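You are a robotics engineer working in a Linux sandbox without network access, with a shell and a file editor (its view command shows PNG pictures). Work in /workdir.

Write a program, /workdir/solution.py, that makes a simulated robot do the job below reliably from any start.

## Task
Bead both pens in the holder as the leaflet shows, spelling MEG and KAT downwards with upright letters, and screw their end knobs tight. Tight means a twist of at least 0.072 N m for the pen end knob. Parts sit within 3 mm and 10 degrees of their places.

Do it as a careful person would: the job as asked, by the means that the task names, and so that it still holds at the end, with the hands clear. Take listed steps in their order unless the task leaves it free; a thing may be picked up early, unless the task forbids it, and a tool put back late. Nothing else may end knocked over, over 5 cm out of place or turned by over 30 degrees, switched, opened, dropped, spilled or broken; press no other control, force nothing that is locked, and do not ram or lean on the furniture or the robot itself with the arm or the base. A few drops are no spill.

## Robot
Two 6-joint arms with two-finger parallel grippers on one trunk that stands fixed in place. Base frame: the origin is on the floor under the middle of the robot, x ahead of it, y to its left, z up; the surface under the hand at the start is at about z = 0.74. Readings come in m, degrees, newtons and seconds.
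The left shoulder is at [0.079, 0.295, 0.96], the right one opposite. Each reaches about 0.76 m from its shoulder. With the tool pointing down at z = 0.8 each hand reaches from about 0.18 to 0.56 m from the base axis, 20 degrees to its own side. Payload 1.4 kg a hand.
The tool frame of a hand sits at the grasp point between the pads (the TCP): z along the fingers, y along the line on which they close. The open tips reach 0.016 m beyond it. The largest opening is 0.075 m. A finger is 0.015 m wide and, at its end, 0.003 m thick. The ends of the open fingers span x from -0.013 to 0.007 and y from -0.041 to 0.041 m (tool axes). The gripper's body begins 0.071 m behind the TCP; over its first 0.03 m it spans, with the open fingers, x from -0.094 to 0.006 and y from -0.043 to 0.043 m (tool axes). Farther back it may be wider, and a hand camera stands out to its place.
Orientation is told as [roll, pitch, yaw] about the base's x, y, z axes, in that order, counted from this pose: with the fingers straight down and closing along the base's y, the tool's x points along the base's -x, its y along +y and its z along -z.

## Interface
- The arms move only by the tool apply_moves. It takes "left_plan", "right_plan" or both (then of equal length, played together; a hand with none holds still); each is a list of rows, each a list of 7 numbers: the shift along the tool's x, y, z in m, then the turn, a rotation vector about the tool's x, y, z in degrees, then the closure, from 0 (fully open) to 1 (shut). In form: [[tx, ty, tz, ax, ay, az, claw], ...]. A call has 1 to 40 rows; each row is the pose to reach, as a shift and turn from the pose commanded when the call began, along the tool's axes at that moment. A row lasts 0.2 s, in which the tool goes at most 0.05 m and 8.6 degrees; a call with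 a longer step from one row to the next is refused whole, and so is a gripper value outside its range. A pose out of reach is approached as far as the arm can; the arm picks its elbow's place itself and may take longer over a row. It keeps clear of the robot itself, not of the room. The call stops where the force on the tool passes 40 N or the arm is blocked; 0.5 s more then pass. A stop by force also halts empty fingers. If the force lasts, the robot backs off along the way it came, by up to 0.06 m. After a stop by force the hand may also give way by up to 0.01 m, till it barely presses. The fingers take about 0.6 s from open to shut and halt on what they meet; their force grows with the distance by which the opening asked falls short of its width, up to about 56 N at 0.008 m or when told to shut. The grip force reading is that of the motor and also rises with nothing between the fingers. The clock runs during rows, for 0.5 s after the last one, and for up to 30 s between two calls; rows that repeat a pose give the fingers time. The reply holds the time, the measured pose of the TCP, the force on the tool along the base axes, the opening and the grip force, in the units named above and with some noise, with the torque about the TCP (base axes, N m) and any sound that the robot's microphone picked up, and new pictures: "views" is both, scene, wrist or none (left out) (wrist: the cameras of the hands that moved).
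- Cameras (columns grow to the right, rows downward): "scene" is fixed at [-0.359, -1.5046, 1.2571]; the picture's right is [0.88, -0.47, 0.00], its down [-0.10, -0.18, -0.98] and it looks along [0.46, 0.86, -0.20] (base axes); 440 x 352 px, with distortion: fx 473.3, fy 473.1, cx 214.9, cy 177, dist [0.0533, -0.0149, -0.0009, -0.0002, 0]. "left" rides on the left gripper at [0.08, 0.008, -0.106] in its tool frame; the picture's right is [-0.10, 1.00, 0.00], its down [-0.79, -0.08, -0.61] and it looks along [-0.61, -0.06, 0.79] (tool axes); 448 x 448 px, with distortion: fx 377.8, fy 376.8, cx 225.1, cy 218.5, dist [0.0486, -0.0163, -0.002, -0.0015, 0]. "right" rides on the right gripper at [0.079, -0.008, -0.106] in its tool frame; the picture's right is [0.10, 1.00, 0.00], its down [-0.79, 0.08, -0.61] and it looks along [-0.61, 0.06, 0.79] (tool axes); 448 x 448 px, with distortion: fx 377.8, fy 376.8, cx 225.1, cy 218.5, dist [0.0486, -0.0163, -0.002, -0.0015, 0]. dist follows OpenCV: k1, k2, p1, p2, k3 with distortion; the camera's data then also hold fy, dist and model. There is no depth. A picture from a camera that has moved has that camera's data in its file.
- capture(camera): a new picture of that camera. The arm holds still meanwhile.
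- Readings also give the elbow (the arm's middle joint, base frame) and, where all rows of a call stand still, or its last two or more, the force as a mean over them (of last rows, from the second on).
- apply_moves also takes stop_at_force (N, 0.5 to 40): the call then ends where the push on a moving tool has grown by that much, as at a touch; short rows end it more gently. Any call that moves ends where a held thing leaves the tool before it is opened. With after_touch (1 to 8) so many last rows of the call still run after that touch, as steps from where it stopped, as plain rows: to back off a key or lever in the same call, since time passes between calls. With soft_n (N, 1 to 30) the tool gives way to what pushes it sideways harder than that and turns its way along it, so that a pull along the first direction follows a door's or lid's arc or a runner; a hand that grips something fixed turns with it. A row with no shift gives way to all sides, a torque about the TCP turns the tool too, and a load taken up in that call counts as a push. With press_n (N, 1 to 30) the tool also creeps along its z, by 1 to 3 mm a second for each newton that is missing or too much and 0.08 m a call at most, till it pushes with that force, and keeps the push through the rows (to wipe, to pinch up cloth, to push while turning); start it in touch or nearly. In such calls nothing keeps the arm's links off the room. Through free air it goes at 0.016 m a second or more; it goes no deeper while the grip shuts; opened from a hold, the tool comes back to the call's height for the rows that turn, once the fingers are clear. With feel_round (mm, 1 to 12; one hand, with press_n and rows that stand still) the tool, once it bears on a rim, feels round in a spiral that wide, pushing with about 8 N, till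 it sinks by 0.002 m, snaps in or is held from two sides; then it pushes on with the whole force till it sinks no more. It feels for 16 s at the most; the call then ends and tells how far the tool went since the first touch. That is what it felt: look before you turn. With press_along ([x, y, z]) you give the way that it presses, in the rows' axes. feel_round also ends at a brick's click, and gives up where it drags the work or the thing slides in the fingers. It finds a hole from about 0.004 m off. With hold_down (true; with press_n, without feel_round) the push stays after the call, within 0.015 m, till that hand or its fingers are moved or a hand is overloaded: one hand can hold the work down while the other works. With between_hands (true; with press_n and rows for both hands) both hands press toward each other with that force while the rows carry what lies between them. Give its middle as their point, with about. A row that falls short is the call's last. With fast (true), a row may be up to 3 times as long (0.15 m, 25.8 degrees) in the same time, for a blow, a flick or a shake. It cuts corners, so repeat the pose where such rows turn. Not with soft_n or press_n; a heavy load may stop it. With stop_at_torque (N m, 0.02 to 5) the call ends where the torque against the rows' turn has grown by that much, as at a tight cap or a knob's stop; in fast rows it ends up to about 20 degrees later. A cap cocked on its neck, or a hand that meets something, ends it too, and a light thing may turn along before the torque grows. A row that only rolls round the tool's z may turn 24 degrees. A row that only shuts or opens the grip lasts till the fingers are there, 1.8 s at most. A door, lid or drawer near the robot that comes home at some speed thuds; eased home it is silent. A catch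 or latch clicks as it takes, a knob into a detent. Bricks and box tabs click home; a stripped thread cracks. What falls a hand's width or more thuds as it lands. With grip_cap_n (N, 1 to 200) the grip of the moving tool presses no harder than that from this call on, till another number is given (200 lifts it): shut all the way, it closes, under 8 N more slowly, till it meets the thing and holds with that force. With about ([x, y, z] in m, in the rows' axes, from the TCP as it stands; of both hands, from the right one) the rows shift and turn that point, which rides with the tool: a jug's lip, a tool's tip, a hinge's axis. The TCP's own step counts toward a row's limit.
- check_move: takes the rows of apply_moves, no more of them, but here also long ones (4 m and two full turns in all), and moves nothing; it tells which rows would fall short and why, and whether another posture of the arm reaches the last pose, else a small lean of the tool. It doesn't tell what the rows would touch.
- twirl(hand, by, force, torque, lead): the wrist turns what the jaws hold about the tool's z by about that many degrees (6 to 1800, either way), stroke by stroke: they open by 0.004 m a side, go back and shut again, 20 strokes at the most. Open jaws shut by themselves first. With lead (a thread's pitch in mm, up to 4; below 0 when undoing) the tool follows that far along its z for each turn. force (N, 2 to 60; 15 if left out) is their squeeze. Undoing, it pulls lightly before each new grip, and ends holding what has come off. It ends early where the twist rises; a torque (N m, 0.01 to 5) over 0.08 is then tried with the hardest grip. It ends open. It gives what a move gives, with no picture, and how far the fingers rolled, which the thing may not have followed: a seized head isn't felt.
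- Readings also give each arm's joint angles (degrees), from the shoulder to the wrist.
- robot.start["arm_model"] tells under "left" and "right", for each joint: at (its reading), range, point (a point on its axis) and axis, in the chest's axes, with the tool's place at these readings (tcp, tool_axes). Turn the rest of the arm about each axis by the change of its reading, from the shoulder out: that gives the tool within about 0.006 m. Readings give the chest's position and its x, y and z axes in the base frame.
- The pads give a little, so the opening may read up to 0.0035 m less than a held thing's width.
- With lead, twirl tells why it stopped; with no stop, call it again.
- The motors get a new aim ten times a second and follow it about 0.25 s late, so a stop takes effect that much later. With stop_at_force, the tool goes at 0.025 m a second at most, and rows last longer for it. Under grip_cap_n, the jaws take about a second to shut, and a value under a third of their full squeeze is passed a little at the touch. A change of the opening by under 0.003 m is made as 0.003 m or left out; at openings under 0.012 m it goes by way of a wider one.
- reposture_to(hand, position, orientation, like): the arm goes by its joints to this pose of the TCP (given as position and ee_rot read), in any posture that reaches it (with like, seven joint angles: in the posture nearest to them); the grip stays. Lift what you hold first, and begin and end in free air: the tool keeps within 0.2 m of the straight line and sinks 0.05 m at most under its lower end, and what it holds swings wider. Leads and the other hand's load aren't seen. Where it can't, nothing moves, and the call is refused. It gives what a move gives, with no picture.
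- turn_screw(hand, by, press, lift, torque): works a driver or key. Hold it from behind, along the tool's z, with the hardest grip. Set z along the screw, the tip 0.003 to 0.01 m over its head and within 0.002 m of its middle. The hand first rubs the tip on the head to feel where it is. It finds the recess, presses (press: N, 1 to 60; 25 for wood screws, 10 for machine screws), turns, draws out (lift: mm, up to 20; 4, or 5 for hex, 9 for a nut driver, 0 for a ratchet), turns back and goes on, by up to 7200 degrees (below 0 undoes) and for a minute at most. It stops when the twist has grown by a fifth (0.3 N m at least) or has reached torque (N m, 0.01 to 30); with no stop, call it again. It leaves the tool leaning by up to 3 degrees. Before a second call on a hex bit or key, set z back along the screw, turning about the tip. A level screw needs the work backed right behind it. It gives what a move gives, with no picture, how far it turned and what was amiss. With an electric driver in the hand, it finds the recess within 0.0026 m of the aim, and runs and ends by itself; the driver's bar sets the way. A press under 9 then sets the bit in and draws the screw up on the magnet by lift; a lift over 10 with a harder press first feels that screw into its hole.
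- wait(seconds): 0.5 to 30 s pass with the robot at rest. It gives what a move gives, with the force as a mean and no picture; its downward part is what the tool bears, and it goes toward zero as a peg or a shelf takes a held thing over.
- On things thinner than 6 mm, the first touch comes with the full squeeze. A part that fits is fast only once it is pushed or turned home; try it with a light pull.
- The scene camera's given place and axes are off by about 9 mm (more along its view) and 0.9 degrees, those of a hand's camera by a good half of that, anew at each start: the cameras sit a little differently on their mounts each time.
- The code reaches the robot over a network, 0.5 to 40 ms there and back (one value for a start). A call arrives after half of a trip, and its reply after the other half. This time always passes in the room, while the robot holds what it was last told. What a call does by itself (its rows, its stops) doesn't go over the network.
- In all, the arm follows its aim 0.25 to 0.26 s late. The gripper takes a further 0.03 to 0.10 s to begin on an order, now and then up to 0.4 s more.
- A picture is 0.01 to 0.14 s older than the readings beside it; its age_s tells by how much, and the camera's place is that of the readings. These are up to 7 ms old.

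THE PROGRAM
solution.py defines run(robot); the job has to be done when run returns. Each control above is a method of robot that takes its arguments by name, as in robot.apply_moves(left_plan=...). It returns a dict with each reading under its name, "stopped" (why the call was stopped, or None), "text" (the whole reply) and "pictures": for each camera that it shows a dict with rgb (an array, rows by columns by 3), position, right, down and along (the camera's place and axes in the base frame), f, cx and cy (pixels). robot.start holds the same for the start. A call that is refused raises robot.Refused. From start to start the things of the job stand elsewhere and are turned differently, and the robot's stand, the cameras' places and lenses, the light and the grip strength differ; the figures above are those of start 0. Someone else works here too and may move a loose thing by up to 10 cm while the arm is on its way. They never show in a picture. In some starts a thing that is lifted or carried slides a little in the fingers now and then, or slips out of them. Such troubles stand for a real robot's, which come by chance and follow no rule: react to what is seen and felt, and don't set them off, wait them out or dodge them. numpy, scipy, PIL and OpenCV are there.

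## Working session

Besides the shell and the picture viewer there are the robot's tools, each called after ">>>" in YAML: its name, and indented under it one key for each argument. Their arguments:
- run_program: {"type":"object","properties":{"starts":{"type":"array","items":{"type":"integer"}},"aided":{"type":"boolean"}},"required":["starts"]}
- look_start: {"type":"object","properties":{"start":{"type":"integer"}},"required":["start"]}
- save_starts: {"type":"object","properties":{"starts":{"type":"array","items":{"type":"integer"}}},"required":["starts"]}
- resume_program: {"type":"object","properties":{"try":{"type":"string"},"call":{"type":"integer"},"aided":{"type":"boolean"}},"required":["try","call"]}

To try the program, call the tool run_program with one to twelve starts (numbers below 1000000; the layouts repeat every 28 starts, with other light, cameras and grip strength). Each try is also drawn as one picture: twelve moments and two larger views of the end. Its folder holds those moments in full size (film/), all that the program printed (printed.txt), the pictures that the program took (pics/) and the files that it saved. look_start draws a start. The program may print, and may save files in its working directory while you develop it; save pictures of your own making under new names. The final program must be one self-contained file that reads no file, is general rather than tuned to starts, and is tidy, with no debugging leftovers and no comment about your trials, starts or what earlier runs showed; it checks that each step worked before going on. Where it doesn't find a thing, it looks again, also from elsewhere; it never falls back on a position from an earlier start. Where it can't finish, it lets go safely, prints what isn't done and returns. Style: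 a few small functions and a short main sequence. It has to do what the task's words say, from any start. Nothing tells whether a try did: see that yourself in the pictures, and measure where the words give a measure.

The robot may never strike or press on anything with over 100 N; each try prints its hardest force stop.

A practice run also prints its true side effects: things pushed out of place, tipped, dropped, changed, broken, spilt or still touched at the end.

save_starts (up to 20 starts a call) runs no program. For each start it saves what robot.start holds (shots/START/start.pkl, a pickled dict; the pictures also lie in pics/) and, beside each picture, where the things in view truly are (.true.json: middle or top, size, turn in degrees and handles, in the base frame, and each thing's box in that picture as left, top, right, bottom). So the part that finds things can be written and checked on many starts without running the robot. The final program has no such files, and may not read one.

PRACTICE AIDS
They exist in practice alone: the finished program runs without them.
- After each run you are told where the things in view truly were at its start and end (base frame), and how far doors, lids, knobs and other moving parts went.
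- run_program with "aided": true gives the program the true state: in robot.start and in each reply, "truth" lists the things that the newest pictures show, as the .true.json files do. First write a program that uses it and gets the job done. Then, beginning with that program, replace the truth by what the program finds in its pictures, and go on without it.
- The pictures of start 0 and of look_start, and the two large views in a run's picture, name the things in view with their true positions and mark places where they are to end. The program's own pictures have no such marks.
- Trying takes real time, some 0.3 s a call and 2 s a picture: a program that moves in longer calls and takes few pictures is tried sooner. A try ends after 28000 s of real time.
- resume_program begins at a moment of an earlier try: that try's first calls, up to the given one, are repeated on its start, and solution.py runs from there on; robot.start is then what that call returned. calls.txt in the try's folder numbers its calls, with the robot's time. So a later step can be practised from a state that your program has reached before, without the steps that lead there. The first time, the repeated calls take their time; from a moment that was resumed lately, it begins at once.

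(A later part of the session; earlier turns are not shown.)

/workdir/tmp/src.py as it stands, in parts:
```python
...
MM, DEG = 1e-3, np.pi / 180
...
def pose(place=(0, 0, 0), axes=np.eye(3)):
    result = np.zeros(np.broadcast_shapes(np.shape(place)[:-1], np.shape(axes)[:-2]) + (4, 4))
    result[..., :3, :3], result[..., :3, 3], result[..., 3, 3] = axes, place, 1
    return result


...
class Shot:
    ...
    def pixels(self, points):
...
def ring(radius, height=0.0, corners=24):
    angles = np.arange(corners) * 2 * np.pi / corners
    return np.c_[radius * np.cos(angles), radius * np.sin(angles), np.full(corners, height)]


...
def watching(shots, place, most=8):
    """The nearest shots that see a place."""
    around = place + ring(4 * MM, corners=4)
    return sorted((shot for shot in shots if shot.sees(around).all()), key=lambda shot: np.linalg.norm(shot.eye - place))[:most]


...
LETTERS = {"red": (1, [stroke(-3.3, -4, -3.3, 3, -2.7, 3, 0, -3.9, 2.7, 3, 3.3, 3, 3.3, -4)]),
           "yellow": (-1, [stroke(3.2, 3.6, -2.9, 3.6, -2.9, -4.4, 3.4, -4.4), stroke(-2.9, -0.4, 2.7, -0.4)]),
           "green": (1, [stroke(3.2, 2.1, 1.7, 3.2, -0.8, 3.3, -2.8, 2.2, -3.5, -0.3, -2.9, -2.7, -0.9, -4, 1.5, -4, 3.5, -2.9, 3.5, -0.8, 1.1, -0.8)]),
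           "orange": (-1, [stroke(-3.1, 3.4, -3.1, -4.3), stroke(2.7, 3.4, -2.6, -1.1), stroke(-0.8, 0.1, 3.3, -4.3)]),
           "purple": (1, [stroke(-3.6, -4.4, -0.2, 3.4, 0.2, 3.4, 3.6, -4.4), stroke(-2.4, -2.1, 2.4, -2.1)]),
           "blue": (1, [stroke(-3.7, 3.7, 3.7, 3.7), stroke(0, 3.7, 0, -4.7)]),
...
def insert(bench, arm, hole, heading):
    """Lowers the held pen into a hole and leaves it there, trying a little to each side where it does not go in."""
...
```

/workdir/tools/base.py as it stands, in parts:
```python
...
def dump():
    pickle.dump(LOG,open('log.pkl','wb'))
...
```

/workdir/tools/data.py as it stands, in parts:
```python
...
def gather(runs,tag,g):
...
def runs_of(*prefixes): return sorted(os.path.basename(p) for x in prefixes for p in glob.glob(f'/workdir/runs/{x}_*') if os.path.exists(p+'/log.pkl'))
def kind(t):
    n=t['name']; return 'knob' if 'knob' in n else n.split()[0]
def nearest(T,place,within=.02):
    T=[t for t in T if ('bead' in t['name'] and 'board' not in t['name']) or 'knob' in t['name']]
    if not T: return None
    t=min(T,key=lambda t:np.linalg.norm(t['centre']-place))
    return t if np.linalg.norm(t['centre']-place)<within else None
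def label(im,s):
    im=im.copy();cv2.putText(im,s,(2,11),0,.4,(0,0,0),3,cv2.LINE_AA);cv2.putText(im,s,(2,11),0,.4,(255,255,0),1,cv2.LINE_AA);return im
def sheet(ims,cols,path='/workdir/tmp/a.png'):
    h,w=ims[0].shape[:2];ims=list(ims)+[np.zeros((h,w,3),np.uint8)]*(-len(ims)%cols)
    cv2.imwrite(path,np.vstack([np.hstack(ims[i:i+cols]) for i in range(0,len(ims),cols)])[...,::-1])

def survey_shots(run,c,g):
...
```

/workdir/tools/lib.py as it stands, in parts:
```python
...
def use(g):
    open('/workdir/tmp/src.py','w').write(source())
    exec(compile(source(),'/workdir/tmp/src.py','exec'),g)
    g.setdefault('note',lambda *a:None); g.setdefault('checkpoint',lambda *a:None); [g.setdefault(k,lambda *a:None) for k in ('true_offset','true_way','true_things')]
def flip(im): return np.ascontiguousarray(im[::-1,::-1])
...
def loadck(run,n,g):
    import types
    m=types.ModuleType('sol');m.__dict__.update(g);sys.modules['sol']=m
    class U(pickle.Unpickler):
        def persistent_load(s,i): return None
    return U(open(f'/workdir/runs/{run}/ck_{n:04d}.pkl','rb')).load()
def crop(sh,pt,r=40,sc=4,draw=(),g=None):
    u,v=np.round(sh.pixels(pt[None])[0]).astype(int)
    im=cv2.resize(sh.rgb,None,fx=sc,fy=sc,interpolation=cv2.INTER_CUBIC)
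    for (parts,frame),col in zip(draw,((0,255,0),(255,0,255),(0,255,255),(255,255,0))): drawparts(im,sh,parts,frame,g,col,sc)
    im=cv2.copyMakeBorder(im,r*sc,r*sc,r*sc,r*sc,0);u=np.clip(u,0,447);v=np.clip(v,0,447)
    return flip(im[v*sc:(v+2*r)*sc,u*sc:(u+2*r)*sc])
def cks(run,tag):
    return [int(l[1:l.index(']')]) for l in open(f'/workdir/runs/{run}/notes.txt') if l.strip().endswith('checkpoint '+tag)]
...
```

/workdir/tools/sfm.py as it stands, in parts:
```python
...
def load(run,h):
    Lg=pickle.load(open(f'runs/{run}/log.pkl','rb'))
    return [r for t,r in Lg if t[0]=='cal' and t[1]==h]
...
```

View /workdir/tmp/a.png

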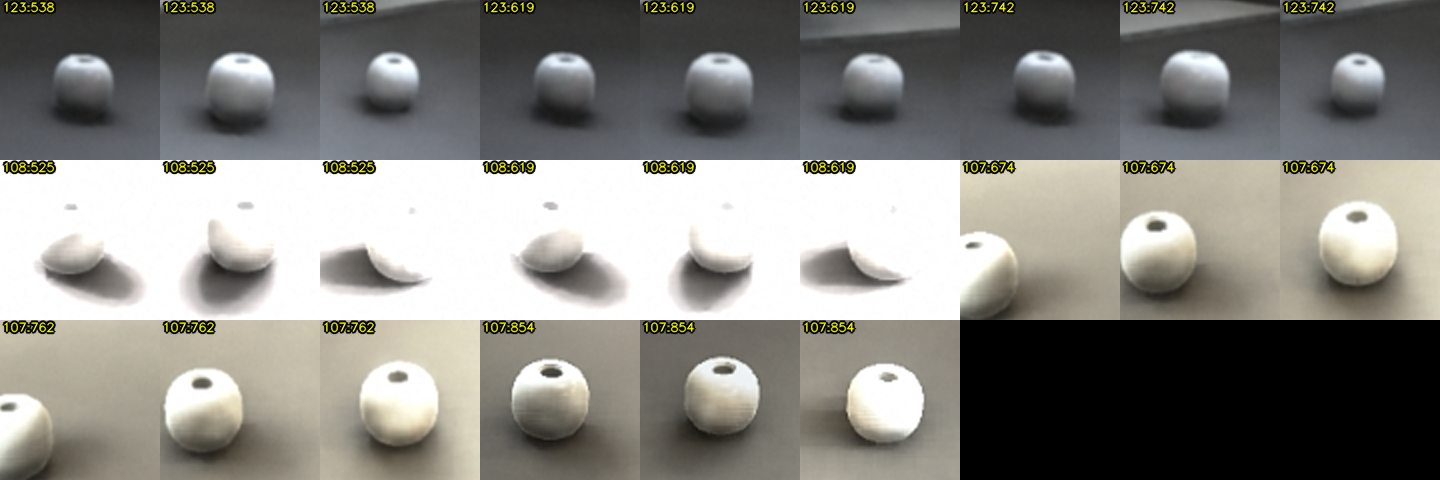

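```bash
cd /workdir && cat tools/data.py tools/lib.py | head -150; cat parts/30_shot.py
```

```text
"""datasets from the checkpoints of aided runs"""
from lib import *
def rawlog(run): return pickle.load(open(f'/workdir/runs/{run}/log.pkl','rb'))
def gather(runs,tag,g):
    out=[]
    for run in runs:
        log=rawlog(run);base=log[0][1].get('base',0)
        for c in cks(run,tag):
            try: d=loadck(run,c,g)
            except Exception as e: continue
            if not isinstance(d[0],(list,tuple)): continue
            T=[t for n,k,r in log[max(c-base-5,0):c-base+1] for t in r.get('truth',[])]
            T=list({(t['name'],tuple(np.round(t['centre'],2))):t for t in T}.values())
            out.append((run,c,d,T))
    return out
def runs_of(*prefixes): return sorted(os.path.basename(p) for x in prefixes for p in glob.glob(f'/workdir/runs/{x}_*') if os.path.exists(p+'/log.pkl'))
def kind(t):
    n=t['name']; return 'knob' if 'knob' in n else n.split()[0]
def nearest(T,place,within=.02):
    T=[t for t in T if ('bead' in t['name'] and 'board' not in t['name']) or 'knob' in t['name']]
    if not T: return None
    t=min(T,key=lambda t:np.linalg.norm(t['centre']-place))
    return t if np.linalg.norm(t['centre']-place)<within else None
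def label(im,s):
    im=im.copy();cv2.putText(im,s,(2,11),0,.4,(0,0,0),3,cv2.LINE_AA);cv2.putText(im,s,(2,11),0,.4,(255,255,0),1,cv2.LINE_AA);return im
def sheet(ims,cols,path='/workdir/tmp/a.png'):
    h,w=ims[0].shape[:2];ims=list(ims)+[np.zeros((h,w,3),np.uint8)]*(-len(ims)%cols)
    cv2.imwrite(path,np.vstack([np.hstack(ims[i:i+cols]) for i in range(0,len(ims),cols)])[...,::-1])

def survey_shots(run,c,g):
    b,shots=loadck(run,c,g)
    if isinstance(shots,list): return b,shots
    shots=[]
    for n,k,r in loadlog(run)[1:c+1]:
        for a in b.arms:
            if a.name in r.get('pictures',{}): a.reading=r;shots.append(g['Shot'](a,r['pictures'][a.name]))
    return b,shots
import sys,pickle,glob,json,os,numpy as np,cv2
sys.path.insert(0,'/workdir/tools')
from mont import mont
from plot import scat
np.set_printoptions(precision=4,suppress=True,linewidth=220)
def loadlog(run):
    L=pickle.load(open(f'/workdir/runs/{run}/log.pkl','rb'))
    for n,k,r in L:
        for p in r.get('pictures',{}).values():
            if isinstance(p['rgb'],bytes): p['rgb']=cv2.imdecode(np.frombuffer(p['rgb'],np.uint8),1)
    return L
def source():
    return ''.join(open(f).read() for f in sorted(glob.glob('/workdir/parts/*.py')))
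def use(g):
    open('/workdir/tmp/src.py','w').write(source())
    exec(compile(source(),'/workdir/tmp/src.py','exec'),g)
    g.setdefault('note',lambda *a:None); g.setdefault('checkpoint',lambda *a:None); [g.setdefault(k,lambda *a:None) for k in ('true_offset','true_way','true_things')]
def flip(im): return np.ascontiguousarray(im[::-1,::-1])
class FakeRobot:
    def __init__(s,start): s.start=start
def survey_of(run,g):
    """arms, shots, truth of a recorded run"""
    L=loadlog(run);rb=FakeRobot(L[0][2]);arms=[g['Arm'](rb,'left'),g['Arm'](rb,'right')];shots=[];truth={}
    for n,k,r in L:
        for t in r.get('truth',[]): truth[(t['name'],tuple(np.round(t['centre'],2)))]=t
        if n=='start': continue
        for a in arms:
            if a.name in r.get('pictures',{}): a.reading=r;shots.append(g['Shot'](a,r['pictures'][a.name]))
    return arms,shots,list(truth.values())
S12=[0,3,4,7,9,10,11,19,22,24,25,26]
N12=[1,5,6,8,12,13,14,15,16,17,18,20]
def runof(s): return f'010_start{s}' if s in S12 else f'011_start{s}'
def drawparts(im,sh,parts,frame,g,col=(255,0,0),sc=1):
    for part in parts:
        hull=cv2.convexHull(((sh.pixels(g['carry'](frame,part))+.5)*sc-.5).astype(np.float32))
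        cv2.polylines(im,[np.round(hull*16).astype(np.int32)],True,col,1,cv2.LINE_AA,4)
def shape_of(t,g):
    n=t['name']
    return g['CUBE'] if 'letter' in n else g['ROUND'] if 'round' in n else g['KNOB'] if 'knob' in n else None
def savecal(s,arms,shots,truth):
    for a in arms: a.robot=a.reading=None
    for x in shots:
        for k in ('lab','slopes','clear'): x.__dict__.pop(k,None)
    pickle.dump((arms,shots,truth),open(f'/workdir/tmp/cal_{s}.pkl','wb'))
def loadcal(s): return pickle.load(open(f'/workdir/tmp/cal_{s}.pkl','rb'))
def rigid(A,B):
    from scipy.spatial.transform import Rotation
    a,b=A.mean(0),B.mean(0);R=Rotation.align_vectors(B-b,A-a)[0]
    return R,b-a,(R.apply(A-a)+b-B)
def goldshots(s,g):
    """survey shots with cameras anchored on the truth"""
    arms,shots,truth=survey_of(runof(s),g);G=pickle.load(open(f'/workdir/tmp/goldC_{s}.pkl','rb'))
    for a,m in zip(arms,G[4]): a.mount=m
    for x,c in zip(shots,G[0]): x.tool=c@np.linalg.inv(x.arm.mount)
    return arms,shots,truth
def loadck(run,n,g):
    import types
    m=types.ModuleType('sol');m.__dict__.update(g);sys.modules['sol']=m
    class U(pickle.Unpickler):
        def persistent_load(s,i): return None
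    return U(open(f'/workdir/runs/{run}/ck_{n:04d}.pkl','rb')).load()
def crop(sh,pt,r=40,sc=4,draw=(),g=None):
    u,v=np.round(sh.pixels(pt[None])[0]).astype(int)
    im=cv2.resize(sh.rgb,None,fx=sc,fy=sc,interpolation=cv2.INTER_CUBIC)
    for (parts,frame),col in zip(draw,((0,255,0),(255,0,255),(0,255,255),(255,255,0))): drawparts(im,sh,parts,frame,g,col,sc)
    im=cv2.copyMakeBorder(im,r*sc,r*sc,r*sc,r*sc,0);u=np.clip(u,0,447);v=np.clip(v,0,447)
    return flip(im[v*sc:(v+2*r)*sc,u*sc:(u+2*r)*sc])
def cks(run,tag):
    return [int(l[1:l.index(']')]) for l in open(f'/workdir/runs/{run}/notes.txt') if l.strip().endswith('checkpoint '+tag)]
def ideal_bench(L,g,pens_in=True):
    """a bench built from the true places of a layout, with ideal arms"""
    T=pickle.load(open('/workdir/tmp/truths.pkl','rb'))[L];H=pickle.load(open('/workdir/tmp/holders.pkl','rb'))
    pose,turn,Z,Y,DEG=(g[k] for k in 'pose turn Z Y DEG'.split())
    b=g['Bench'](FakeRobot(pickle.load(open(f'/workdir/shots/{L}/start.pkl','rb'))))
    get=lambda n:[t for t in T if n in t['name']]
    if L==9: b.holder=pose((.357,.385,.786),turn(Z,45*DEG))
    else:
        hx,hy=H[L][0][:2,3] if L in H else (.505,.05)
        b.holder=pose((hx+.003,round(hy/.05)*.05,.786))
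    r=get('pen rack');r=r[0] if r else dict(centre=[.52,.19,.76],yaw=-90)
    b.rack=pose((*r['centre'][:2],.78),turn(Z,(r['yaw']+90)*DEG))
    r=get('peg board');r=r[0] if r else dict(centre=g['carry'](b.holder,np.array([[.015,-.2,0]]))[0],yaw=-90)
    b.board=pose((*r['centre'][:2],.748),turn(Z,(r['yaw']+90)*DEG))
    for t in T:
        if _shape_of(t,g) is None: continue
        n='knob' if 'knob' in t['name'] else t['name'].split()[0]
        b.pieces.append(g['Piece'](n,pose(t['centre'],turn(Z,t['yaw']*DEG)@turn(Y,(90 if t['tilt']>20 else 0)*DEG)),1.5))
    for k,n in enumerate(('pink','teal')):
        b.pens[n]=g['Pen'](n,pose(g['carry'](b.holder,g['SOCKETS'])[k]-.04*Z,b.holder[:3,:3]) if pens_in else pose(g['carry'](b.rack,g['RACK_HOLES'])[k]-.034*Z,b.rack[:3,:3]))
    for a in b.arms:
        m=a.motors_for(g['resting'](a))
        ja=np.insert(m/DEG*[-a.side,1,1,1,a.side,a.side]+[0,0,90,90,90,0],2,0)
        a.reading=dict(a.reading);a.reading[f'{a.name}_joint angles']=ja
    return b
_shape_of=shape_of
# ---------------------------------------------------------------- pictures

GRAIN = 4


def sample(picture, pixels):
    """A picture's values between its pixels."""
    count = np.size(pixels) // 2
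    rows = np.resize(np.float32(pixels), (count // 1000 + 1, min(count, 1000), 2))
    values = cv2.remap(picture, rows, None, cv2.INTER_LINEAR).reshape(-1, *picture.shape[2:])
    return values[:count].reshape(np.shape(pixels)[:-1] + picture.shape[2:])


class Shot:
    """A picture of a hand camera, with the arm's state when it was taken."""

    def __init__(self, arm, picture):
        self.arm, self.motors, self.told, self.width = arm, arm.motors, arm.told, arm.read("grip_width")
        self.rgb = np.asarray(picture["rgb"], np.uint8)
        self.lens = np.array([[picture["f"], 0, picture["cx"]], [0, picture["fy"], picture["cy"]], [0, 0, 1]])
        self.distortion, self.screens = np.asarray(picture["dist"], float), arm.screens
        self.place()

    def place(self, play=0.0):
        self.tool = self.arm.correction(self.motors, play) @ self.told

    @property
    def camera(self):
        return self.tool @ self.arm.mount

    @property
    def eye(self):
        return self.camera[:3, 3]

    def from_hand(self):
        """The same shot with the tool's frame in place of the base frame."""
        view = copy(self)
        view.tool, view.screens = np.eye(4), []
        return view

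    def pixels(self, points):
        seen = (points - self.eye) @ self.camera[:3, :3]
        x, y = np.moveaxis(np.clip(seen[..., :2] / np.maximum(seen[..., 2:], MM), -1.2, 1.2), -1, 0)
        k1, k2, p1, p2, _ = self.distortion
        r2 = x * x + y * y
        radial = 1 + k1 * r2 + k2 * r2 * r2
        bent = [x * radial + 2 * p1 * x * y + p2 * (r2 + 2 * x * x), y * radial + 2 * p2 * x * y + p1 * (r2 + 2 * y * y)]
        return np.stack(bent, -1) * np.diag(self.lens)[:2] + self.lens[:2, 2]

    def sights(self, pixels):
        """The directions of pixels in the camera's frame."""
        flat = cv2.undistortPoints(np.reshape(pixels, (-1, 1, 2)).astype(float), self.lens, self.distortion)[:, 0]
        return unit(np.c_[flat, np.ones(len(flat))])

    def lab(self):
        return cv2.cvtColor(self.rgb * np.float32(self.arm.balance / 255), cv2.COLOR_RGB2Lab)

    @cached_property
    def grey(self):
        return np.uint8(2.5 * self.lab()[..., 0])

    def spottiness(self):
        """How well each pixel is ringed by edges that face it from about a bead's radius."""
        reach = np.moveaxis(np.mgrid[-16:17, -16:17], 0, -1)[..., ::-1]
        sides = []
        for x, y, _ in ring(1, corners=12):
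            facing = np.sqrt(np.maximum(self.slopes @ np.float32([x * x - y * y, 2 * x * y, y * y - x * x]), 0))
            ray = np.exp(-((reach @ [x, y] - 8.5) / 4.5) ** 4 - (reach @ [-y, x] / 2) ** 2)
            sides.append(np.log1p(cv2.filter2D(facing, -1, ray / ray.sum()).clip(0)))
        return np.sort(sides, 0)[:6].mean(0)

    @cached_property
    def slopes(self):
        smooth = cv2.GaussianBlur(self.lab(), (0, 0), 0.7)
        dx, dy = cv2.Scharr(smooth, -1, 1, 0) / 32, cv2.Scharr(smooth, -1, 0, 1) / 32
        return np.dstack([(dx * dx).sum(2), 2 * (dx * dy).sum(2), (dy * dy).sum(2)])

    def edges(self, pixels, normals):
        """The energy of the edges across the normals at some pixels; that of the grain is under 1."""
        x, y = normals.T
        energy = (sample(self.slopes, pixels) * np.c_[x * x, x * y, y * y]).sum(-1)
        return np.maximum(energy, 0) / 4

    def agreement(self, pixels, normals):
        """From -1 to 1, how clearly there are edges across the normals at some pixels, whatever their contrast."""
        x, y = normals.T
        slopes = sample(self.slopes, pixels)
        return (slopes * np.c_[x * x - y * y, 2 * x * y, y * y - x * x]).sum(-1) / (slopes[..., 0] + slopes[..., 2] + GRAIN)

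    @cached_property
    def clear(self):
        """Where the picture is free of the gripper."""
        mask = self.without(both_fingers(FINGER, self.width) + PALM, self.tool)
        return cv2.erode(mask, np.ones((9, 9), np.uint8), borderValue=0)

    def without(self, parts, frame):
        mask = np.ones(self.rgb.shape[:2], np.uint8)
        for part in parts:
            hull = cv2.convexHull(self.pixels(carry(frame, part)).astype(np.float32))
            cv2.fillConvexPoly(mask, np.round(hull).astype(np.int32), 0)
        return mask

    def sees(self, points):
        seen = sample(self.clear, self.pixels(points)) > 0
        for box in self.screens:
            seen &= ~box.hides(points, self.eye)
        return seen

    def on_level(self, pixels, height):
        rays = self.sights(pixels) @ self.camera[:3, :3].T
        return self.eye + rays * (height - self.eye[2]) / np.minimum(rays[:, 2:], -1e-3)
```

```bash
cd /workdir && cat parts/55_bench.py parts/58_survey.py parts/68_fetch.py; grep -n "examine" runs/032_start107/notes.txt | cut -c1-200 | tail -12;  grep -n "examine" runs/032_start108/notes.txt | cut -c1-200 | tail -8
```

```text
# ---------------------------------------------------------------- what is known of the bench

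PEGS = 2 * MM
BEAM = Box(pose((0.045, 0, 0.823)), np.array([0.12, 0.44, 0.033]))
SIDE_WALL = 0.46


class Bench:
    """The arms, and where the things are."""

    def __init__(self, robot):
        self.screens = []
        self.arms = self.left, self.right = Arm(robot, "left", self.screens), Arm(robot, "right", self.screens)
        self.holder = self.rack = self.board = None
        self.sockets, self.pens, self.pieces, self.looks = {}, {}, [], 0

    def other(self, arm):
        return self.right if arm is self.left else self.left

    @property
    def heading(self):
        return yaw_of(self.holder)

    @property
    def tabs(self):
        return box_round(self.holder, in_mm(block(24, 194, -46, -39)))

    @property
    def blocks(self):
        """The boxes on which a small thing may stand."""
        return [box_round(self.holder, HOLDER), box_round(self.rack, RACK), box_round(raised(self.board, PEGS), BOARD)]

    def floor(self, points):
        """The height of what things stand on at some points."""
        return np.max([np.where(box.spans(points), box.top, TABLE) for box in self.blocks], 0)

    def remember(self, piece):
        if piece.shape is PEN:
            self.pens[piece.name] = piece
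        else:
            self.pieces.append(piece)

    def forget(self, piece):
        self.pens = {name: pen for name, pen in self.pens.items() if pen is not piece}
        self.pieces = [other for other in self.pieces if other is not piece]

    def boxes(self, but=None):
        """The large things, without one that is being handled and the block that a small one stands on."""
        wall = Box(pose(axes=self.holder[:3, :3]) @ pose((SIDE_WALL + 1) * Y), np.array([2, 1, 2]))
        blocks = [box for box in self.blocks if but is None or but.shape is PEN or not box.spans(but.place)]
        pens = [box_round(pen.pose, in_mm(block(17, 17, 0, 165))) for pen in self.pens.values() if pen is not but]
        return [BEAM, wall, self.tabs] + blocks + pens

    def balls(self, but=None):
        """The small things, as rows of x, y, z and radius."""
        return np.reshape([np.r_[piece.place, (18 if piece.crowded else 9.5) * MM] for piece in self.pieces if piece is not but], (-1, 4))

    def room(self, points, but=None):
        """How far some points lie from the nearest thing."""
        balls = [np.linalg.norm(points - ball[:3], axis=-1) - ball[3] for ball in self.balls(but)]
        return np.min([box.distance(points) for box in self.boxes(but)] + balls, 0)

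    def find_blocks(self, shots):
        away = np.linalg.norm((GRID - self.holder[:3, 3])[..., :2], axis=-1)
        self.screens.clear()
        self.rack = find_block(shots, RACK, woodness, (away > 0.08) & (away < 0.36), self.rack)
        self.board = find_block(shots, BOARD, lightness, (away > 0.1) & (away < 0.33), self.board)
        self.screens += self.blocks[:2]

    def level(self, shots):
        """Sets the calibration level by the tops of the blocks."""
        blocks = ((self.holder, HOLDER), (self.rack, RACK), (self.board, BOARD))
        corners = np.vstack([carry(frame, shape[1]) for frame, shape in blocks])
        heights = np.repeat([TABLE + np.ptp(shape[0][:, 2]) for _, shape in blocks], 8)
        change = levelling(corners, heights)
        for arm in self.arms:
            arm.stand = change @ arm.stand
        for shot in shots:
            shot.tool = change @ shot.tool
        self.holder, self.rack, self.board = [pose((change @ frame)[:3, 3], turn(Z, yaw_of(frame))) for frame, _ in blocks]

    def read_dots(self, shots):
        """Notes which socket belongs to which colour."""
        for socket in SOCKETS:
            dot = carry(self.holder, (socket + DOT)[None])[0]
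            facing = sorted(watching(shots, dot, 30), key=lambda shot: unit(shot.eye - dot) @ self.holder[:3, 0])
            self.sockets[hue_at(facing[:3], dot, NAMES)] = carry(self.holder, socket[None])[0]

    def find_pens(self, shots):
        """Notes the pens that stand in the rack."""
        for hole in carry(self.rack, RACK_HOLES):
            guess = pose(hole - 34 * MM * Z, self.rack[:3, :3] @ turn(Z, 30 * DEG))
            own = watching(shots, hole + 25 * MM * Z)
            if len(own) > 1:
                pen = Pen(hue_at(own, hole + 20 * MM * Z, NAMES), guess).fitted(own, upright(1.5 * MM, MM, 0, 2 * DEG), reach=4, wobble=1)
                note('pen', pen.name, pen.place, pen.pose[:3, 2], round(pen.clarity, 2))
                if pen.name in self.sockets and pen.clarity > 0.35:
                    self.pens[pen.name] = pen

    def find_pieces(self, shots):
        """Notes all that looks like a bead or a knob; amid many edges it is more likely a part of something else."""
        points = GRID + (self.floor(GRID) + 7 * MM)[..., None] * Z
        spots = overhead(shots, Shot.spottiness, points)
        busy = cv2.medianBlur(np.uint8(100 * spots), 25) / 100 - np.median(spots[spots > 0])
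        fittings = np.r_[carry(self.holder, SOCKETS), carry(self.rack, RACK_HOLES)]
        self.pieces = []
        for cell in peaks(spots, 12 * MM, 0.6):
            own = watching(shots, points[cell])
            if len(own) < 2 or self.tabs.distance(points[cell]) < 5 * MM or cdist([points[cell]], fittings).min() < 2 * BEAD:
                continue
            piece = identify(own, points[cell]) if busy[cell] < 0.25 else Piece("other", pose(points[cell]))
            piece.crowded = busy[cell] > 0.1 and (piece.clarity < 0.6 or piece.name in PALE)
            if all(np.linalg.norm(piece.place - other.place) > 10 * MM for other in self.pieces):
                self.pieces.append(piece)
        for p in [p for p in self.pieces if p.name != 'other']: note('piece', 'crowded' * int(p.crowded), p.name, p.place, 'up', p.pose[2, 2].round(1), round(p.clarity, 2))


# ---------------------------------------------------------------- the first look round

# For the left arm: x, y and z of the tool, its heading, tilt and roll in degrees, and the closure.
SURVEY = np.array([(0.24, 0.22, 0.99, 0, 0, 0, 0.9), (0.22, 0.26, 1.0, 35, 0, 0, 0.25), (0.38, 0.26, 0.965, 15, 0, 0, 0.25),
                   (0.5, 0.25, 0.96, 10, 15, 0, 0.25), (0.44, 0.27, 0.96, -10, 25, 25, 0.9), (0.45, 0.28, 0.96, -55, 10, 0, 0.25),
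                   (0.52, 0.2, 0.955, -25, 12, 0, 0.25), (0.56, 0.1, 0.96, -15, 32, 0, 0.9), (0.48, 0.06, 0.96, 0, 20, -25, 0.25),
                   (0.36, -0.02, 0.96, 30, 12, 0, 0.25), (0.41, 0.12, 0.955, -10, 0, 0, 0.25), (0.33, 0.15, 0.98, -20, 42, 0, 0.9),
                   (0.3, 0.1, 0.97, 40, 8, 0, 0.9), (0.25, 0.05, 0.99, 0, 0, 0, 0.25), (0.27, 0.24, 0.98, -45, 5, 0, 0.25)])


def resting(arm):
    return pose((0.21, 0.31 * arm.side, 1.07), aim(0, 25 * DEG))


def sweep(arm, swing):
    """Shots of the table from well above the things, with the pattern swung about the arm's shoulder."""
    shots, swung = [], pose(arm.base, turn(Z, swing)) @ pose(-arm.base)
    for x, y, z, heading, tilt, roll, arm.claw in SURVEY:
        arm.glide(swung @ pose((x, y * arm.side, z), aim(heading * arm.side * DEG, tilt * DEG, roll * arm.side * DEG)))
        shots.append(arm.look())
    arm.glide(resting(arm))
    return shots


def survey(bench, inwards):
    return [shot for arm in bench.arms for shot in sweep(arm, -arm.side * inwards)]


def survey_aside(bench, inwards):
    """More shots where the work stands off to one side."""
    arm = bench.left if bench.heading > 0 else bench.right
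    return sweep(arm, bench.heading - arm.side * inwards) if abs(bench.heading) > 20 * DEG else []


def take_stock(bench, inwards):
    """Calibrates the arms and finds everything."""
    bench.screens.clear()
    bench.rack = bench.board = None
    for arm in bench.arms:
        arm.glide(resting(arm))
    shots = survey(bench, inwards)
    calibrate(bench.arms, shots)
    bench.holder = find_block(shots, HOLDER, woodness)
    more = survey_aside(bench, inwards)
    if more:
        shots += more
        calibrate(bench.arms, shots)
        bench.holder = find_block(shots, HOLDER, woodness)
    bench.find_blocks(shots)
    bench.level(shots)
    bench.read_dots(shots)
    bench.find_pens(shots)
    bench.find_pieces(shots)
    checkpoint((bench, shots), 'survey')
    if set(bench.sockets) != set(NAMES):
        raise Trouble("the dots on the holder were not read")


def look_again(bench):
    """Finds the loose things anew, from other places than before."""
    bench.looks += 1
    inwards = bench.looks % 3 * 7 * DEG
    park(bench)
    shots = survey(bench, inwards) + survey_aside(bench, inwards)
    bench.find_blocks(shots)
    bench.find_pens(shots)
    bench.find_pieces(shots)
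    checkpoint((bench, shots), 'again')


# ---------------------------------------------------------------- fetching

WORK_AREA, REACH = 0.45, 0.77


def examine_pen(bench, arm, pen):
    shots = look_round(bench, arm, pen.point(0.08), FAR / 1.5, 45 * DEG)
    seen = pen.spotted(shots, np.diag([4, 4, 2]) * MM, (2 * DEG, 2 * DEG, 0))
    note('examine pen', pen.name, ((seen.middle - pen.middle) / MM).round(1), round(seen.clarity, 2), 'true', true_offset(seen))
    checkpoint((shots, pen, seen), 'close')
    bench.forget(pen)
    if seen.clarity < 0.35 or hue_at(shots, seen.middle, NAMES) != pen.name:
        return None
    bench.remember(seen)
    return seen


def candidates(bench, name, everywhere):
    """What may be the thing of some name: first what was taken for it, then what has not been seen well, then odd ones."""
    if name in NAMES:
        return [bench.pens[name]] if name in bench.pens else []
    away = {piece: np.linalg.norm(piece.place - bench.holder[:3, 3]) for piece in bench.pieces}
    unclear = [piece for piece in away if not (piece.sure or piece.crowded) and (0.3 < piece.clarity < 0.72 or piece.name in PALE)]
    odd = [piece for piece in away if piece.crowded or away[piece] > WORK_AREA]
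    possible = [piece for piece in away if (everywhere or piece not in odd) and (piece.name == name or piece in unclear)]
    return sorted(possible, key=lambda piece: (piece in odd, piece.name != name, away[piece]))


def find(bench, name, socket):
    """The arm that takes a thing best, and the thing as that arm has seen it from close by."""
    for again in (False, True):
        if again:
            look_again(bench)
        for piece in candidates(bench, name, again):
            arm = min(bench.arms, key=lambda arm: (best_grasp(bench, arm, piece, socket)[0], span(arm, piece.place)))
            if span(arm, piece.place) < REACH:
                park(bench, bench.other(arm))
                seen = (examine_pen if piece.shape is PEN else examine)(bench, arm, piece)
                if seen and seen.name == name:
                    return arm, seen
    raise Trouble(f"no {name} piece was found within reach")


def fetch(bench, name, socket):
    """Takes a thing so that it can go to its place over a socket, first setting it down better where needed."""
    for _ in range(ATTEMPTS):
        park(bench)
        arm, piece = find(bench, name, socket)
        cost, tool = best_grasp(bench, arm, piece, socket)
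        if cost > AWKWARD and piece.shape is not PEN and bench.floor(piece.place) == TABLE:
            draw_out(bench, arm, piece)
        elif cost < np.inf:
            pick(bench, arm, piece, tool)
            if holds_well(bench, arm, socket):
                return arm
            put_away(bench, arm)
    raise Trouble(f"the {name} piece could not be taken as needed")


def put_away(bench, arm):
    """Returns a held pen to the rack, and sets any other piece on the table."""
    if arm.held.shape is not PEN:
        return set_down(bench, arm)
    others = [pen.place for pen in bench.pens.values()] + [bench.holder[:3, 3]]
    hole = max(carry(bench.rack, RACK_HOLES), key=lambda hole: cdist([hole], others).min())
    heading = bearing(arm, hole)
    insert(bench, arm, hole, heading + wrap(yaw_of(bench.rack) - heading, 60 * DEG))


def let_go(bench):
    """Puts down what a hand still holds, and draws the arms back."""
    for arm in bench.arms:
        if holds(arm):
            put_away(bench, arm)
        elif arm.read("grip_width") < 20 * MM:
            release(arm, 0 * Z)
    park(bench)


574:[680] examine white -> knob [ 0.4694 -0.2477  0.7552] [-1.4 12.   0.4] up 1.0 0.36 true (array([-16., -14.,   1.]), 'yaw', 90.0, 2, 'tilt', 0, 0)
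580:[686] examine knob -> knob [0.3799 0.0205 0.7404] [ 9.3 -1.5 -6.3] up 1.0 0.52 true (array([-26.,  -2.,   8.]), 'yaw', -19.0, -4, 'tilt', 0, 0)
586:[693] examine orange -> orange [ 0.6502 -0.4221  0.749 ] [-3.7  1.9  2.2] up 0.0 0.3 true (array([-144.,  382.,  124.]), 'yaw', -82.0, 17, 'tilt', 0, 90)
606:[762] examine white -> knob [ 0.3652 -0.188   0.7453] [-2.2  0.9 -2.4] up 0.0 0.22 true (array([ 88., -74.,  11.]), 'yaw', 90.0, 89, 'tilt', 0, 90)
611:[768] examine white -> knob [ 0.4799 -0.2572  0.748 ] [ 9.4  2.8 -7.4] up 1.0 0.69 true (array([-27.,  -5.,   8.]), 'yaw', 90.0, -4, 'tilt', 0, 0)
617:[774] examine knob -> knob [0.3658 0.0145 0.7467] [-6.4 -5.9  3.2] up 1.0 0.27 true (array([-12.,   4.,   1.]), 'yaw', -19.0, 8, 'tilt', 0, 0)
644:[848] examine white -> knob [0.375  0.026  0.7481] [3.  5.6 2.3] up 1.0 0.61 true (array([-21.,  -7.,  -0.]), 'yaw', -19.0, 4, 'tilt', 0, 0)
649:[854] examine white -> white [ 0.3718 -0.1859  0.7449] [2.1 2.9 0.4] up 1.0 0.77 true (array([-23.,  -5.,   2.]), 'yaw', -78.0, -10, 'tilt', 0, 0)
692:[900] examine black -> black [0.6737 0.0646 0.7412] [ 3.5 -0.2 -4.7] up 1.0 0.65 true (array([-27.,  -3.,   6.]), 'yaw', 45.0, 6, 'tilt', 0, 0)
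704:[925] examine black -> black [0.2866 0.0911 0.7477] [-7.6 10.   0.2] up 1.0 0.74 true (array([-21.,  -8.,  -1.]), 'yaw', 11.0, 2, 'tilt', 0, 0)
754:[986] examine knob -> knob [0.3745 0.027  0.7481] [-0.5  1.   0. ] up 1.0 0.56 true (array([-21.,  -8.,  -0.]), 'yaw', -19.0, -5, 'tilt', 0, 0)
855:[1319] examine knob -> knob [ 0.4762 -0.2597  0.753 ] [ 2.9 -1.1  3.4] up 1.0 0.62 true (array([-23.,  -2.,   3.]), 'yaw', 90.0, -14, 'tilt', 0, 0)
746:[1022] examine pink -> pink [ 0.5626 -0.1762  0.7519] [ 0.8 -1.4 -1.3] up 1.0 0.87 true (array([4., 2., 3.]), 'yaw', -90.0, 89, 'tilt', 0, 0)
751:[1028] examine knob -> knob [ 0.446  -0.2141  0.7537] [ 0.5 -0.7  1.6] up 1.0 0.59 true (array([7., 2., 2.]), 'yaw', 90.0, 9, 'tilt', 0, 0)
756:[1034] examine knob -> knob [ 0.3446 -0.2914  0.7419] [ 8.6 -1.8 -1.9] up 0.0 0.24 true (array([108.,  79.,  14.]), 'yaw', 90.0, 13, 'tilt', 0, 90)
798:[1108] examine black -> black [0.4772 0.1668 0.7445] [ 1.6 -0.8 -0.5] up 1.0 0.61 true (array([3., 2., 2.]), 'yaw', -173.0, 24, 'tilt', 0, 0)
804:[1114] examine knob -> knob [ 0.3436 -0.0015  0.7464] [ 1.7 -0.1 -0.8] up 1.0 0.54 true (array([5., 0., 2.]), 'yaw', 118.0, 2, 'tilt', 0, 0)
810:[1121] examine knob -> knob [ 0.4453 -0.2143  0.753 ] [ 1.2 -0.9 -1.2] up 1.0 0.49 true (array([8., 2., 3.]), 'yaw', 90.0, 11, 'tilt', 0, 0)
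815:[1127] examine knob -> knob [ 0.3448 -0.2908  0.7413] [ 8.6  0.1 -2.9] up 0.0 0.23 true (array([108.,  79.,  15.]), 'yaw', 90.0, 11, 'tilt', 0, 90)
820:[1133] examine knob -> knob [ 0.4105 -0.3384  0.7451] [ 4.9 -0.7 -1.1] up 1.0 0.17 true (array([ 42., 126.,  11.]), 'yaw', 90.0, 1, 'tilt', 0, 0)
```

```bash
cd /workdir && cat > tools/t110.py <<'EOF'
"""collects the close views of pale pieces with their truth"""
import sys,time; sys.path.insert(0,'/workdir/tools')
from data import *
use(globals())
out=[]
for run in runs_of(*sys.argv[1:]):
  done=set()
  for run,c,(shots,piece,seen),T in gather([run],'close',globals()):
    if isinstance(piece,Pen): continue
    t=nearest(T,piece.place,.04)
    k=kind(t) if t else None
    out.append((run,c,k,t and t['tilt'],piece.name,seen.name,round(seen.clarity,2),round(seen.pose[2,2],1),shots[0].arm.name,None if t is None else t['centre'],piece.place,seen.place))
pickle.dump(out,open('/workdir/tmp/closelist.pkl','wb'))
from collections import Counter
print(Counter((o[2],o[5]) for o in out).most_common())
EOF
ls runs | cut -c1-3 | uniq -c | tail -14; time python tools/t110.py 027 029 030 031 032; nproc; free -g
```

```text
      1 019
      1 020
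      1 021
      1 022
      1 023
      8 024
      1 025
     12 026
      8 027
      6 028
      8 029
      6 030
      1 031
      9 032
[(('knob', 'knob'), 134), (('black', 'black'), 78), (('white', 'white'), 76), (('orange', 'orange'), 43), (('green', 'green'), 30), (('blue', 'blue'), 24), (('yellow', 'yellow'), 24), (('purple', 'purple'), 23), (('red', 'red'), 23), ((None, 'knob'), 18), (('white', 'knob'), 17), (('pink', 'pink'), 15), ((None, 'orange'), 8), ((None, 'yellow'), 8), (('teal', 'teal'), 5), ((None, 'red'), 3), (('green', 'blue'), 1), ((None, 'white'), 1), (('knob', 'black'), 1), (('black', 'knob'), 1), (('white', 'blue'), 1), (('knob', 'white'), 1)]
2
               total        used        free      shared  buff/cache   available
Mem:               3           0           0           0           3           3
Swap:              0           0           0
real	0m11.720s
user	0m5.764s
sys	0m2.512s
```

```bash
cd /workdir && cat > tools/t111.py <<'EOF'
import sys,time; sys.path.insert(0,'/workdir/tools')
from data import *
use(globals())
out=pickle.load(open('/workdir/tmp/closelist.pkl','rb'))
for o in out:
    if o[2] is not None and (o[2]!=o[5] or o[6]<(.55 if o[2] in LETTERS else .4)): print(o[0],o[1],o[2],o[3],'noted',o[4],'->',o[5],o[6],'up',o[7],o[8],((o[9]-o[10])*1000).round(),o[10].round(2))
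EOF
python tools/t111.py
```

```text
027_start79 332 green 0 noted green -> blue 0.03 up 0.0 right [ 30. -13.   0.] [ 0.37 -0.31  0.75]
027_start94 649 knob 0 noted knob -> black 0.47 up 1.0 left [-0.  4.  1.] [ 0.65 -0.01  0.75]
029_start103 177 black 0 noted black -> knob 0.17 up 1.0 right [ 2. -5.  1.] [ 0.55 -0.08  0.75]
029_start121 189 white 0 noted white -> blue 0.41 up 1.0 left [-7. -3.  1.] [0.31 0.09 0.75]
029_start87 123 white 0 noted white -> knob 0.27 up 0.0 left [-8. -2. -1.] [0.37 0.11 0.75]
029_start95 1135 knob 0 noted knob -> knob 0.38 up 1.0 right [ 5.  7. -1.] [0.49 0.04 0.75]
032_start107 674 white 0 noted white -> knob 0.24 up 0.0 left [-18.  -2.  -0.] [ 0.37 -0.19  0.75]
032_start107 680 knob 0 noted white -> knob 0.36 up 1.0 left [-18.  -2.   1.] [ 0.47 -0.26  0.75]
032_start107 762 white 0 noted white -> knob 0.22 up 0.0 left [-18.  -2.  -1.] [ 0.37 -0.19  0.75]
032_start107 774 knob 0 noted knob -> knob 0.27 up 1.0 left [-18.  -1.   4.] [0.37 0.02 0.74]
032_start108 525 white 0 noted knob -> knob 0.24 up 0.0 right [17.  2.  2.] [ 0.34 -0.29  0.75]
032_start108 619 white 0 noted knob -> knob 0.15 up 1.0 right [16.  1.  1.] [ 0.34 -0.29  0.75]
032_start108 818 white 0 noted knob -> knob 0.22 up 0.0 right [16.  2.  2.] [ 0.34 -0.29  0.75]
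032_start108 923 white 0 noted knob -> knob 0.13 up 1.0 right [17.  1.  1.] [ 0.34 -0.29  0.75]
032_start108 1034 white 0 noted knob -> knob 0.24 up 0.0 right [17.  1.  3.] [ 0.34 -0.29  0.74]
032_start108 1127 white 0 noted knob -> knob 0.23 up 0.0 right [17.  2.  3.] [ 0.34 -0.29  0.74]
032_start123 538 white 0 noted white -> knob 0.74 up 0.0 right [ 1.  5. -1.] [ 0.76 -0.05  0.75]
032_start123 619 white 0 noted white -> knob 0.73 up 0.0 right [ 1.  6. -1.] [ 0.76 -0.05  0.75]
032_start123 742 white 0 noted knob -> knob 0.7 up 0.0 right [-3.  4.  0.] [ 0.76 -0.05  0.75]
032_start123 829 white 0 noted white -> knob 0.72 up 0.0 right [-0.  4. -0.] [ 0.76 -0.05  0.75]
032_start123 959 white 0 noted white -> knob 0.73 up 0.0 right [ 0.  5. -1.] [ 0.76 -0.05  0.75]
032_start123 1083 white 0 noted knob -> knob 0.65 up 0.0 right [-1.  5. -0.] [ 0.76 -0.05  0.75]
032_start123 1170 white 0 noted white -> knob 0.7 up 0.0 right [-1.  4.  0.] [ 0.76 -0.05  0.75]
032_start37 297 blue 0 noted blue -> blue 0.28 up 1.0 left [-8. -6.  2.] [0.33 0.2  0.74]
032_start46 126 white 0 noted white -> knob 0.04 up 1.0 left [-7. -1. -1.] [0.59 0.09 0.75]
032_start46 671 knob 0 noted knob -> white 0.42 up 0.1 right [-8.  1.  1.] [0.57 0.03 0.75]
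```

```bash
cd /workdir && cat > tools/t112.py <<'EOF'
import sys,time; sys.path.insert(0,'/workdir/tools')
from data import *
use(globals())
ims=[]
for a in sys.argv[1:]:
    run,c=a.split(':');shots,piece,seen=loadck(run,int(c),globals())
    ims+=[label(crop(s,piece.place,80,1,[([ring(1*MM)],pose(piece.place))],globals()),a[9:]) for s in shots]
sheet(ims,9)
EOF
python tools/t112.py 029_start87:123 032_start46:126 029_start121:189 032_start107:674 032_start107:680 032_start107:774 032_start46:671 032_start37:297 029_start103:177 027_start94:649 029_start95:1135 032_start108:525
```

```text
(no output)
```

View /workdir/tmp/a.png

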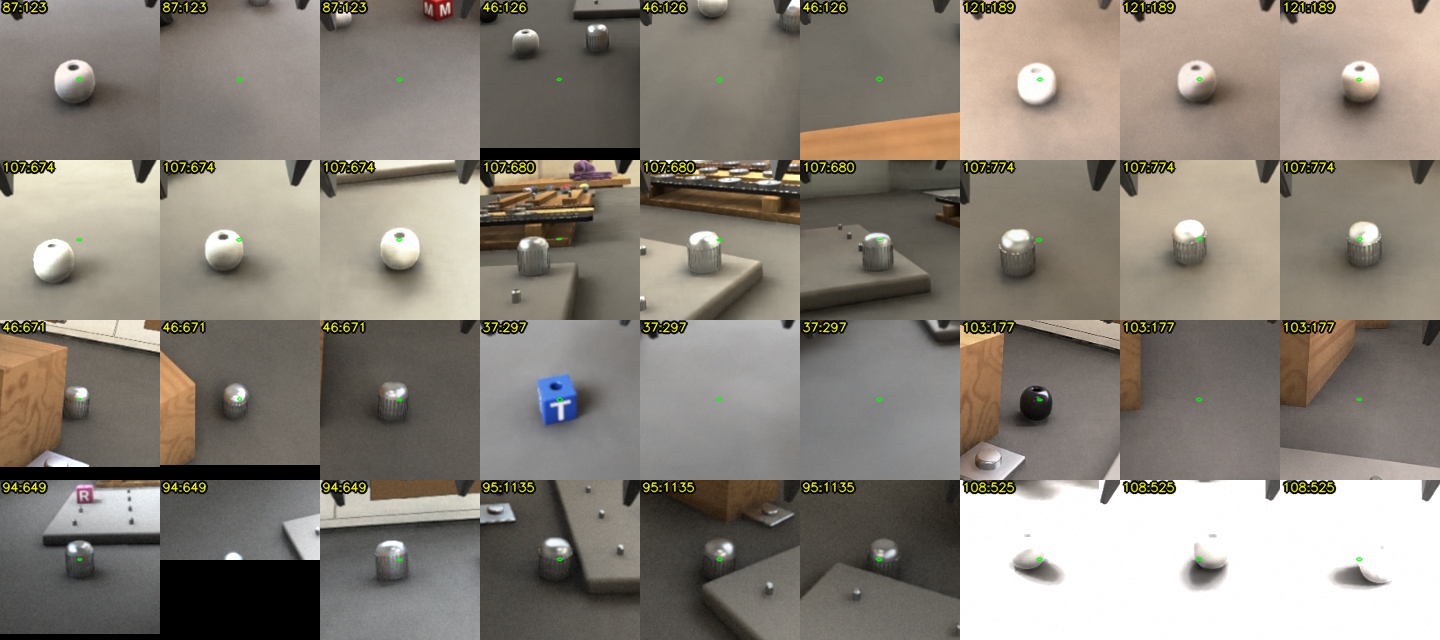

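```bash
cd /workdir && cat > tools/t113.py <<'EOF'
import sys,time; sys.path.insert(0,'/workdir/tools')
from data import *
use(globals())
out=pickle.load(open('/workdir/tmp/closelist.pkl','rb'))
R={}
for o in out:
    shots,piece,seen=loadck(o[0],o[1],globals())
    for s in shots:
        u,v=np.round(s.pixels(piece.place)).astype(int)
        p=s.rgb[max(v-40,0):v+40,max(u-40,0):u+40]
        if p.size: R.setdefault((o[0],s.arm.name),[]).append((p.min(2)>248).mean())
for k,v in R.items():
    if max(v)>.15: print(k,len(v),np.round(np.percentile(v,[50,75,90,100]),2))
print(len(R))
shots,piece,seen=loadck('032_start108',525,globals())
b,sv=loadck('032_start108',cks('032_start108','survey')[0],globals())
own=watching(sv,piece.place)
sheet([flip(s.rgb) for s in shots+own[:3]],3)
EOF
python tools/t113.py
```

```text
('027_start84', 'right') 12 [0.   0.09 0.16 0.19]
('027_start94', 'right') 18 [0.   0.04 0.12 0.27]
('029_start85', 'right') 39 [0.   0.   0.04 0.17]
('030_start67', 'left') 3 [0.09 0.12 0.14 0.16]
('030_start95', 'left') 3 [0.09 0.12 0.14 0.16]
('032_start108', 'right') 87 [0.25 0.72 0.78 0.85]
('032_start46', 'left') 27 [0.01 0.05 0.06 0.28]
59Traceback (most recent call last):
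  File "/workdir/tools/t113.py", line 17, in <module>
    own=watching(sv,piece.place)
  File "/workdir/tmp/src.py", line 634, in watching
    return sorted((shot for shot in shots if shot.sees(around).all()), key=lambda shot: np.linalg.norm(shot.eye - place))[:most]
                                    ^^^^^
TypeError: 'int' object is not iterable
```

View /workdir/tmp/a.png

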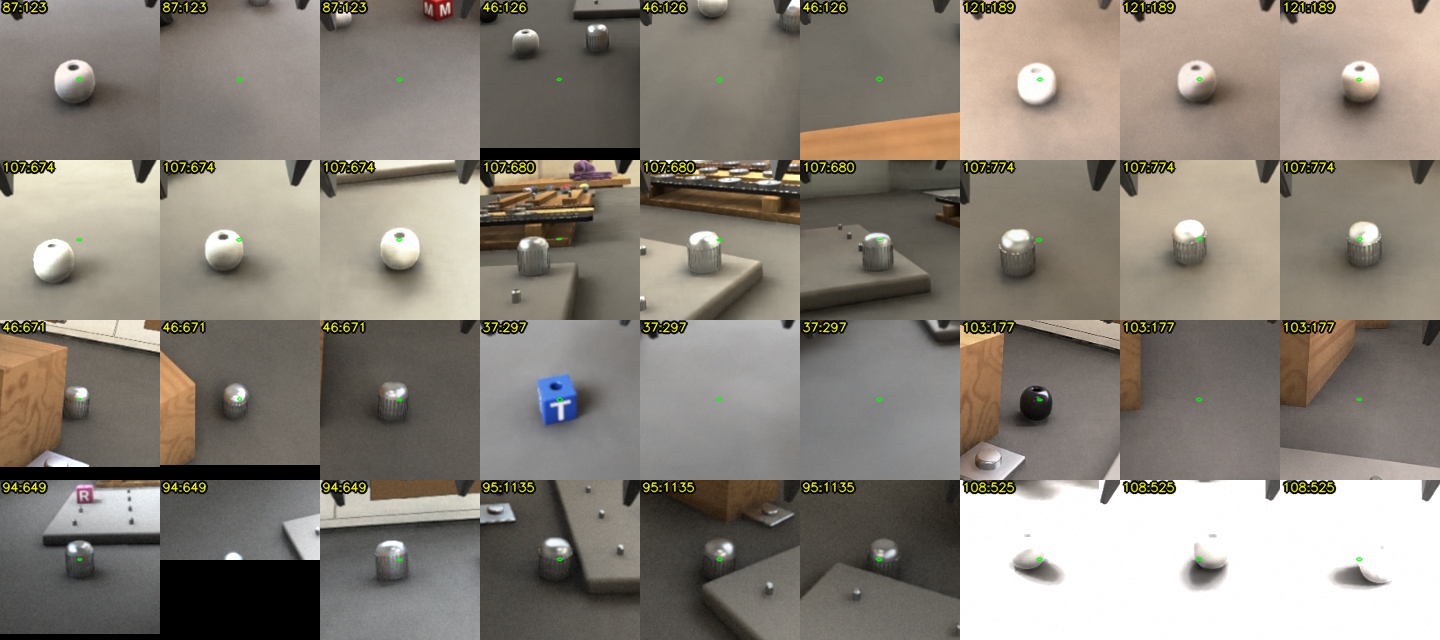

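```bash
cd /workdir && cat > tools/t114.py <<'EOF'
import sys,time; sys.path.insert(0,'/workdir/tools')
from data import *
use(globals())
shots,piece,seen=loadck('032_start108',525,globals())
b,sv=survey_shots('032_start108',cks('032_start108','survey')[0],globals())
own=watching(sv,piece.place)
sheet([label(flip(s.rgb),s.arm.name) for s in shots+own[:3]],3)
EOF
python tools/t114.py
```

```text
(no output)
```

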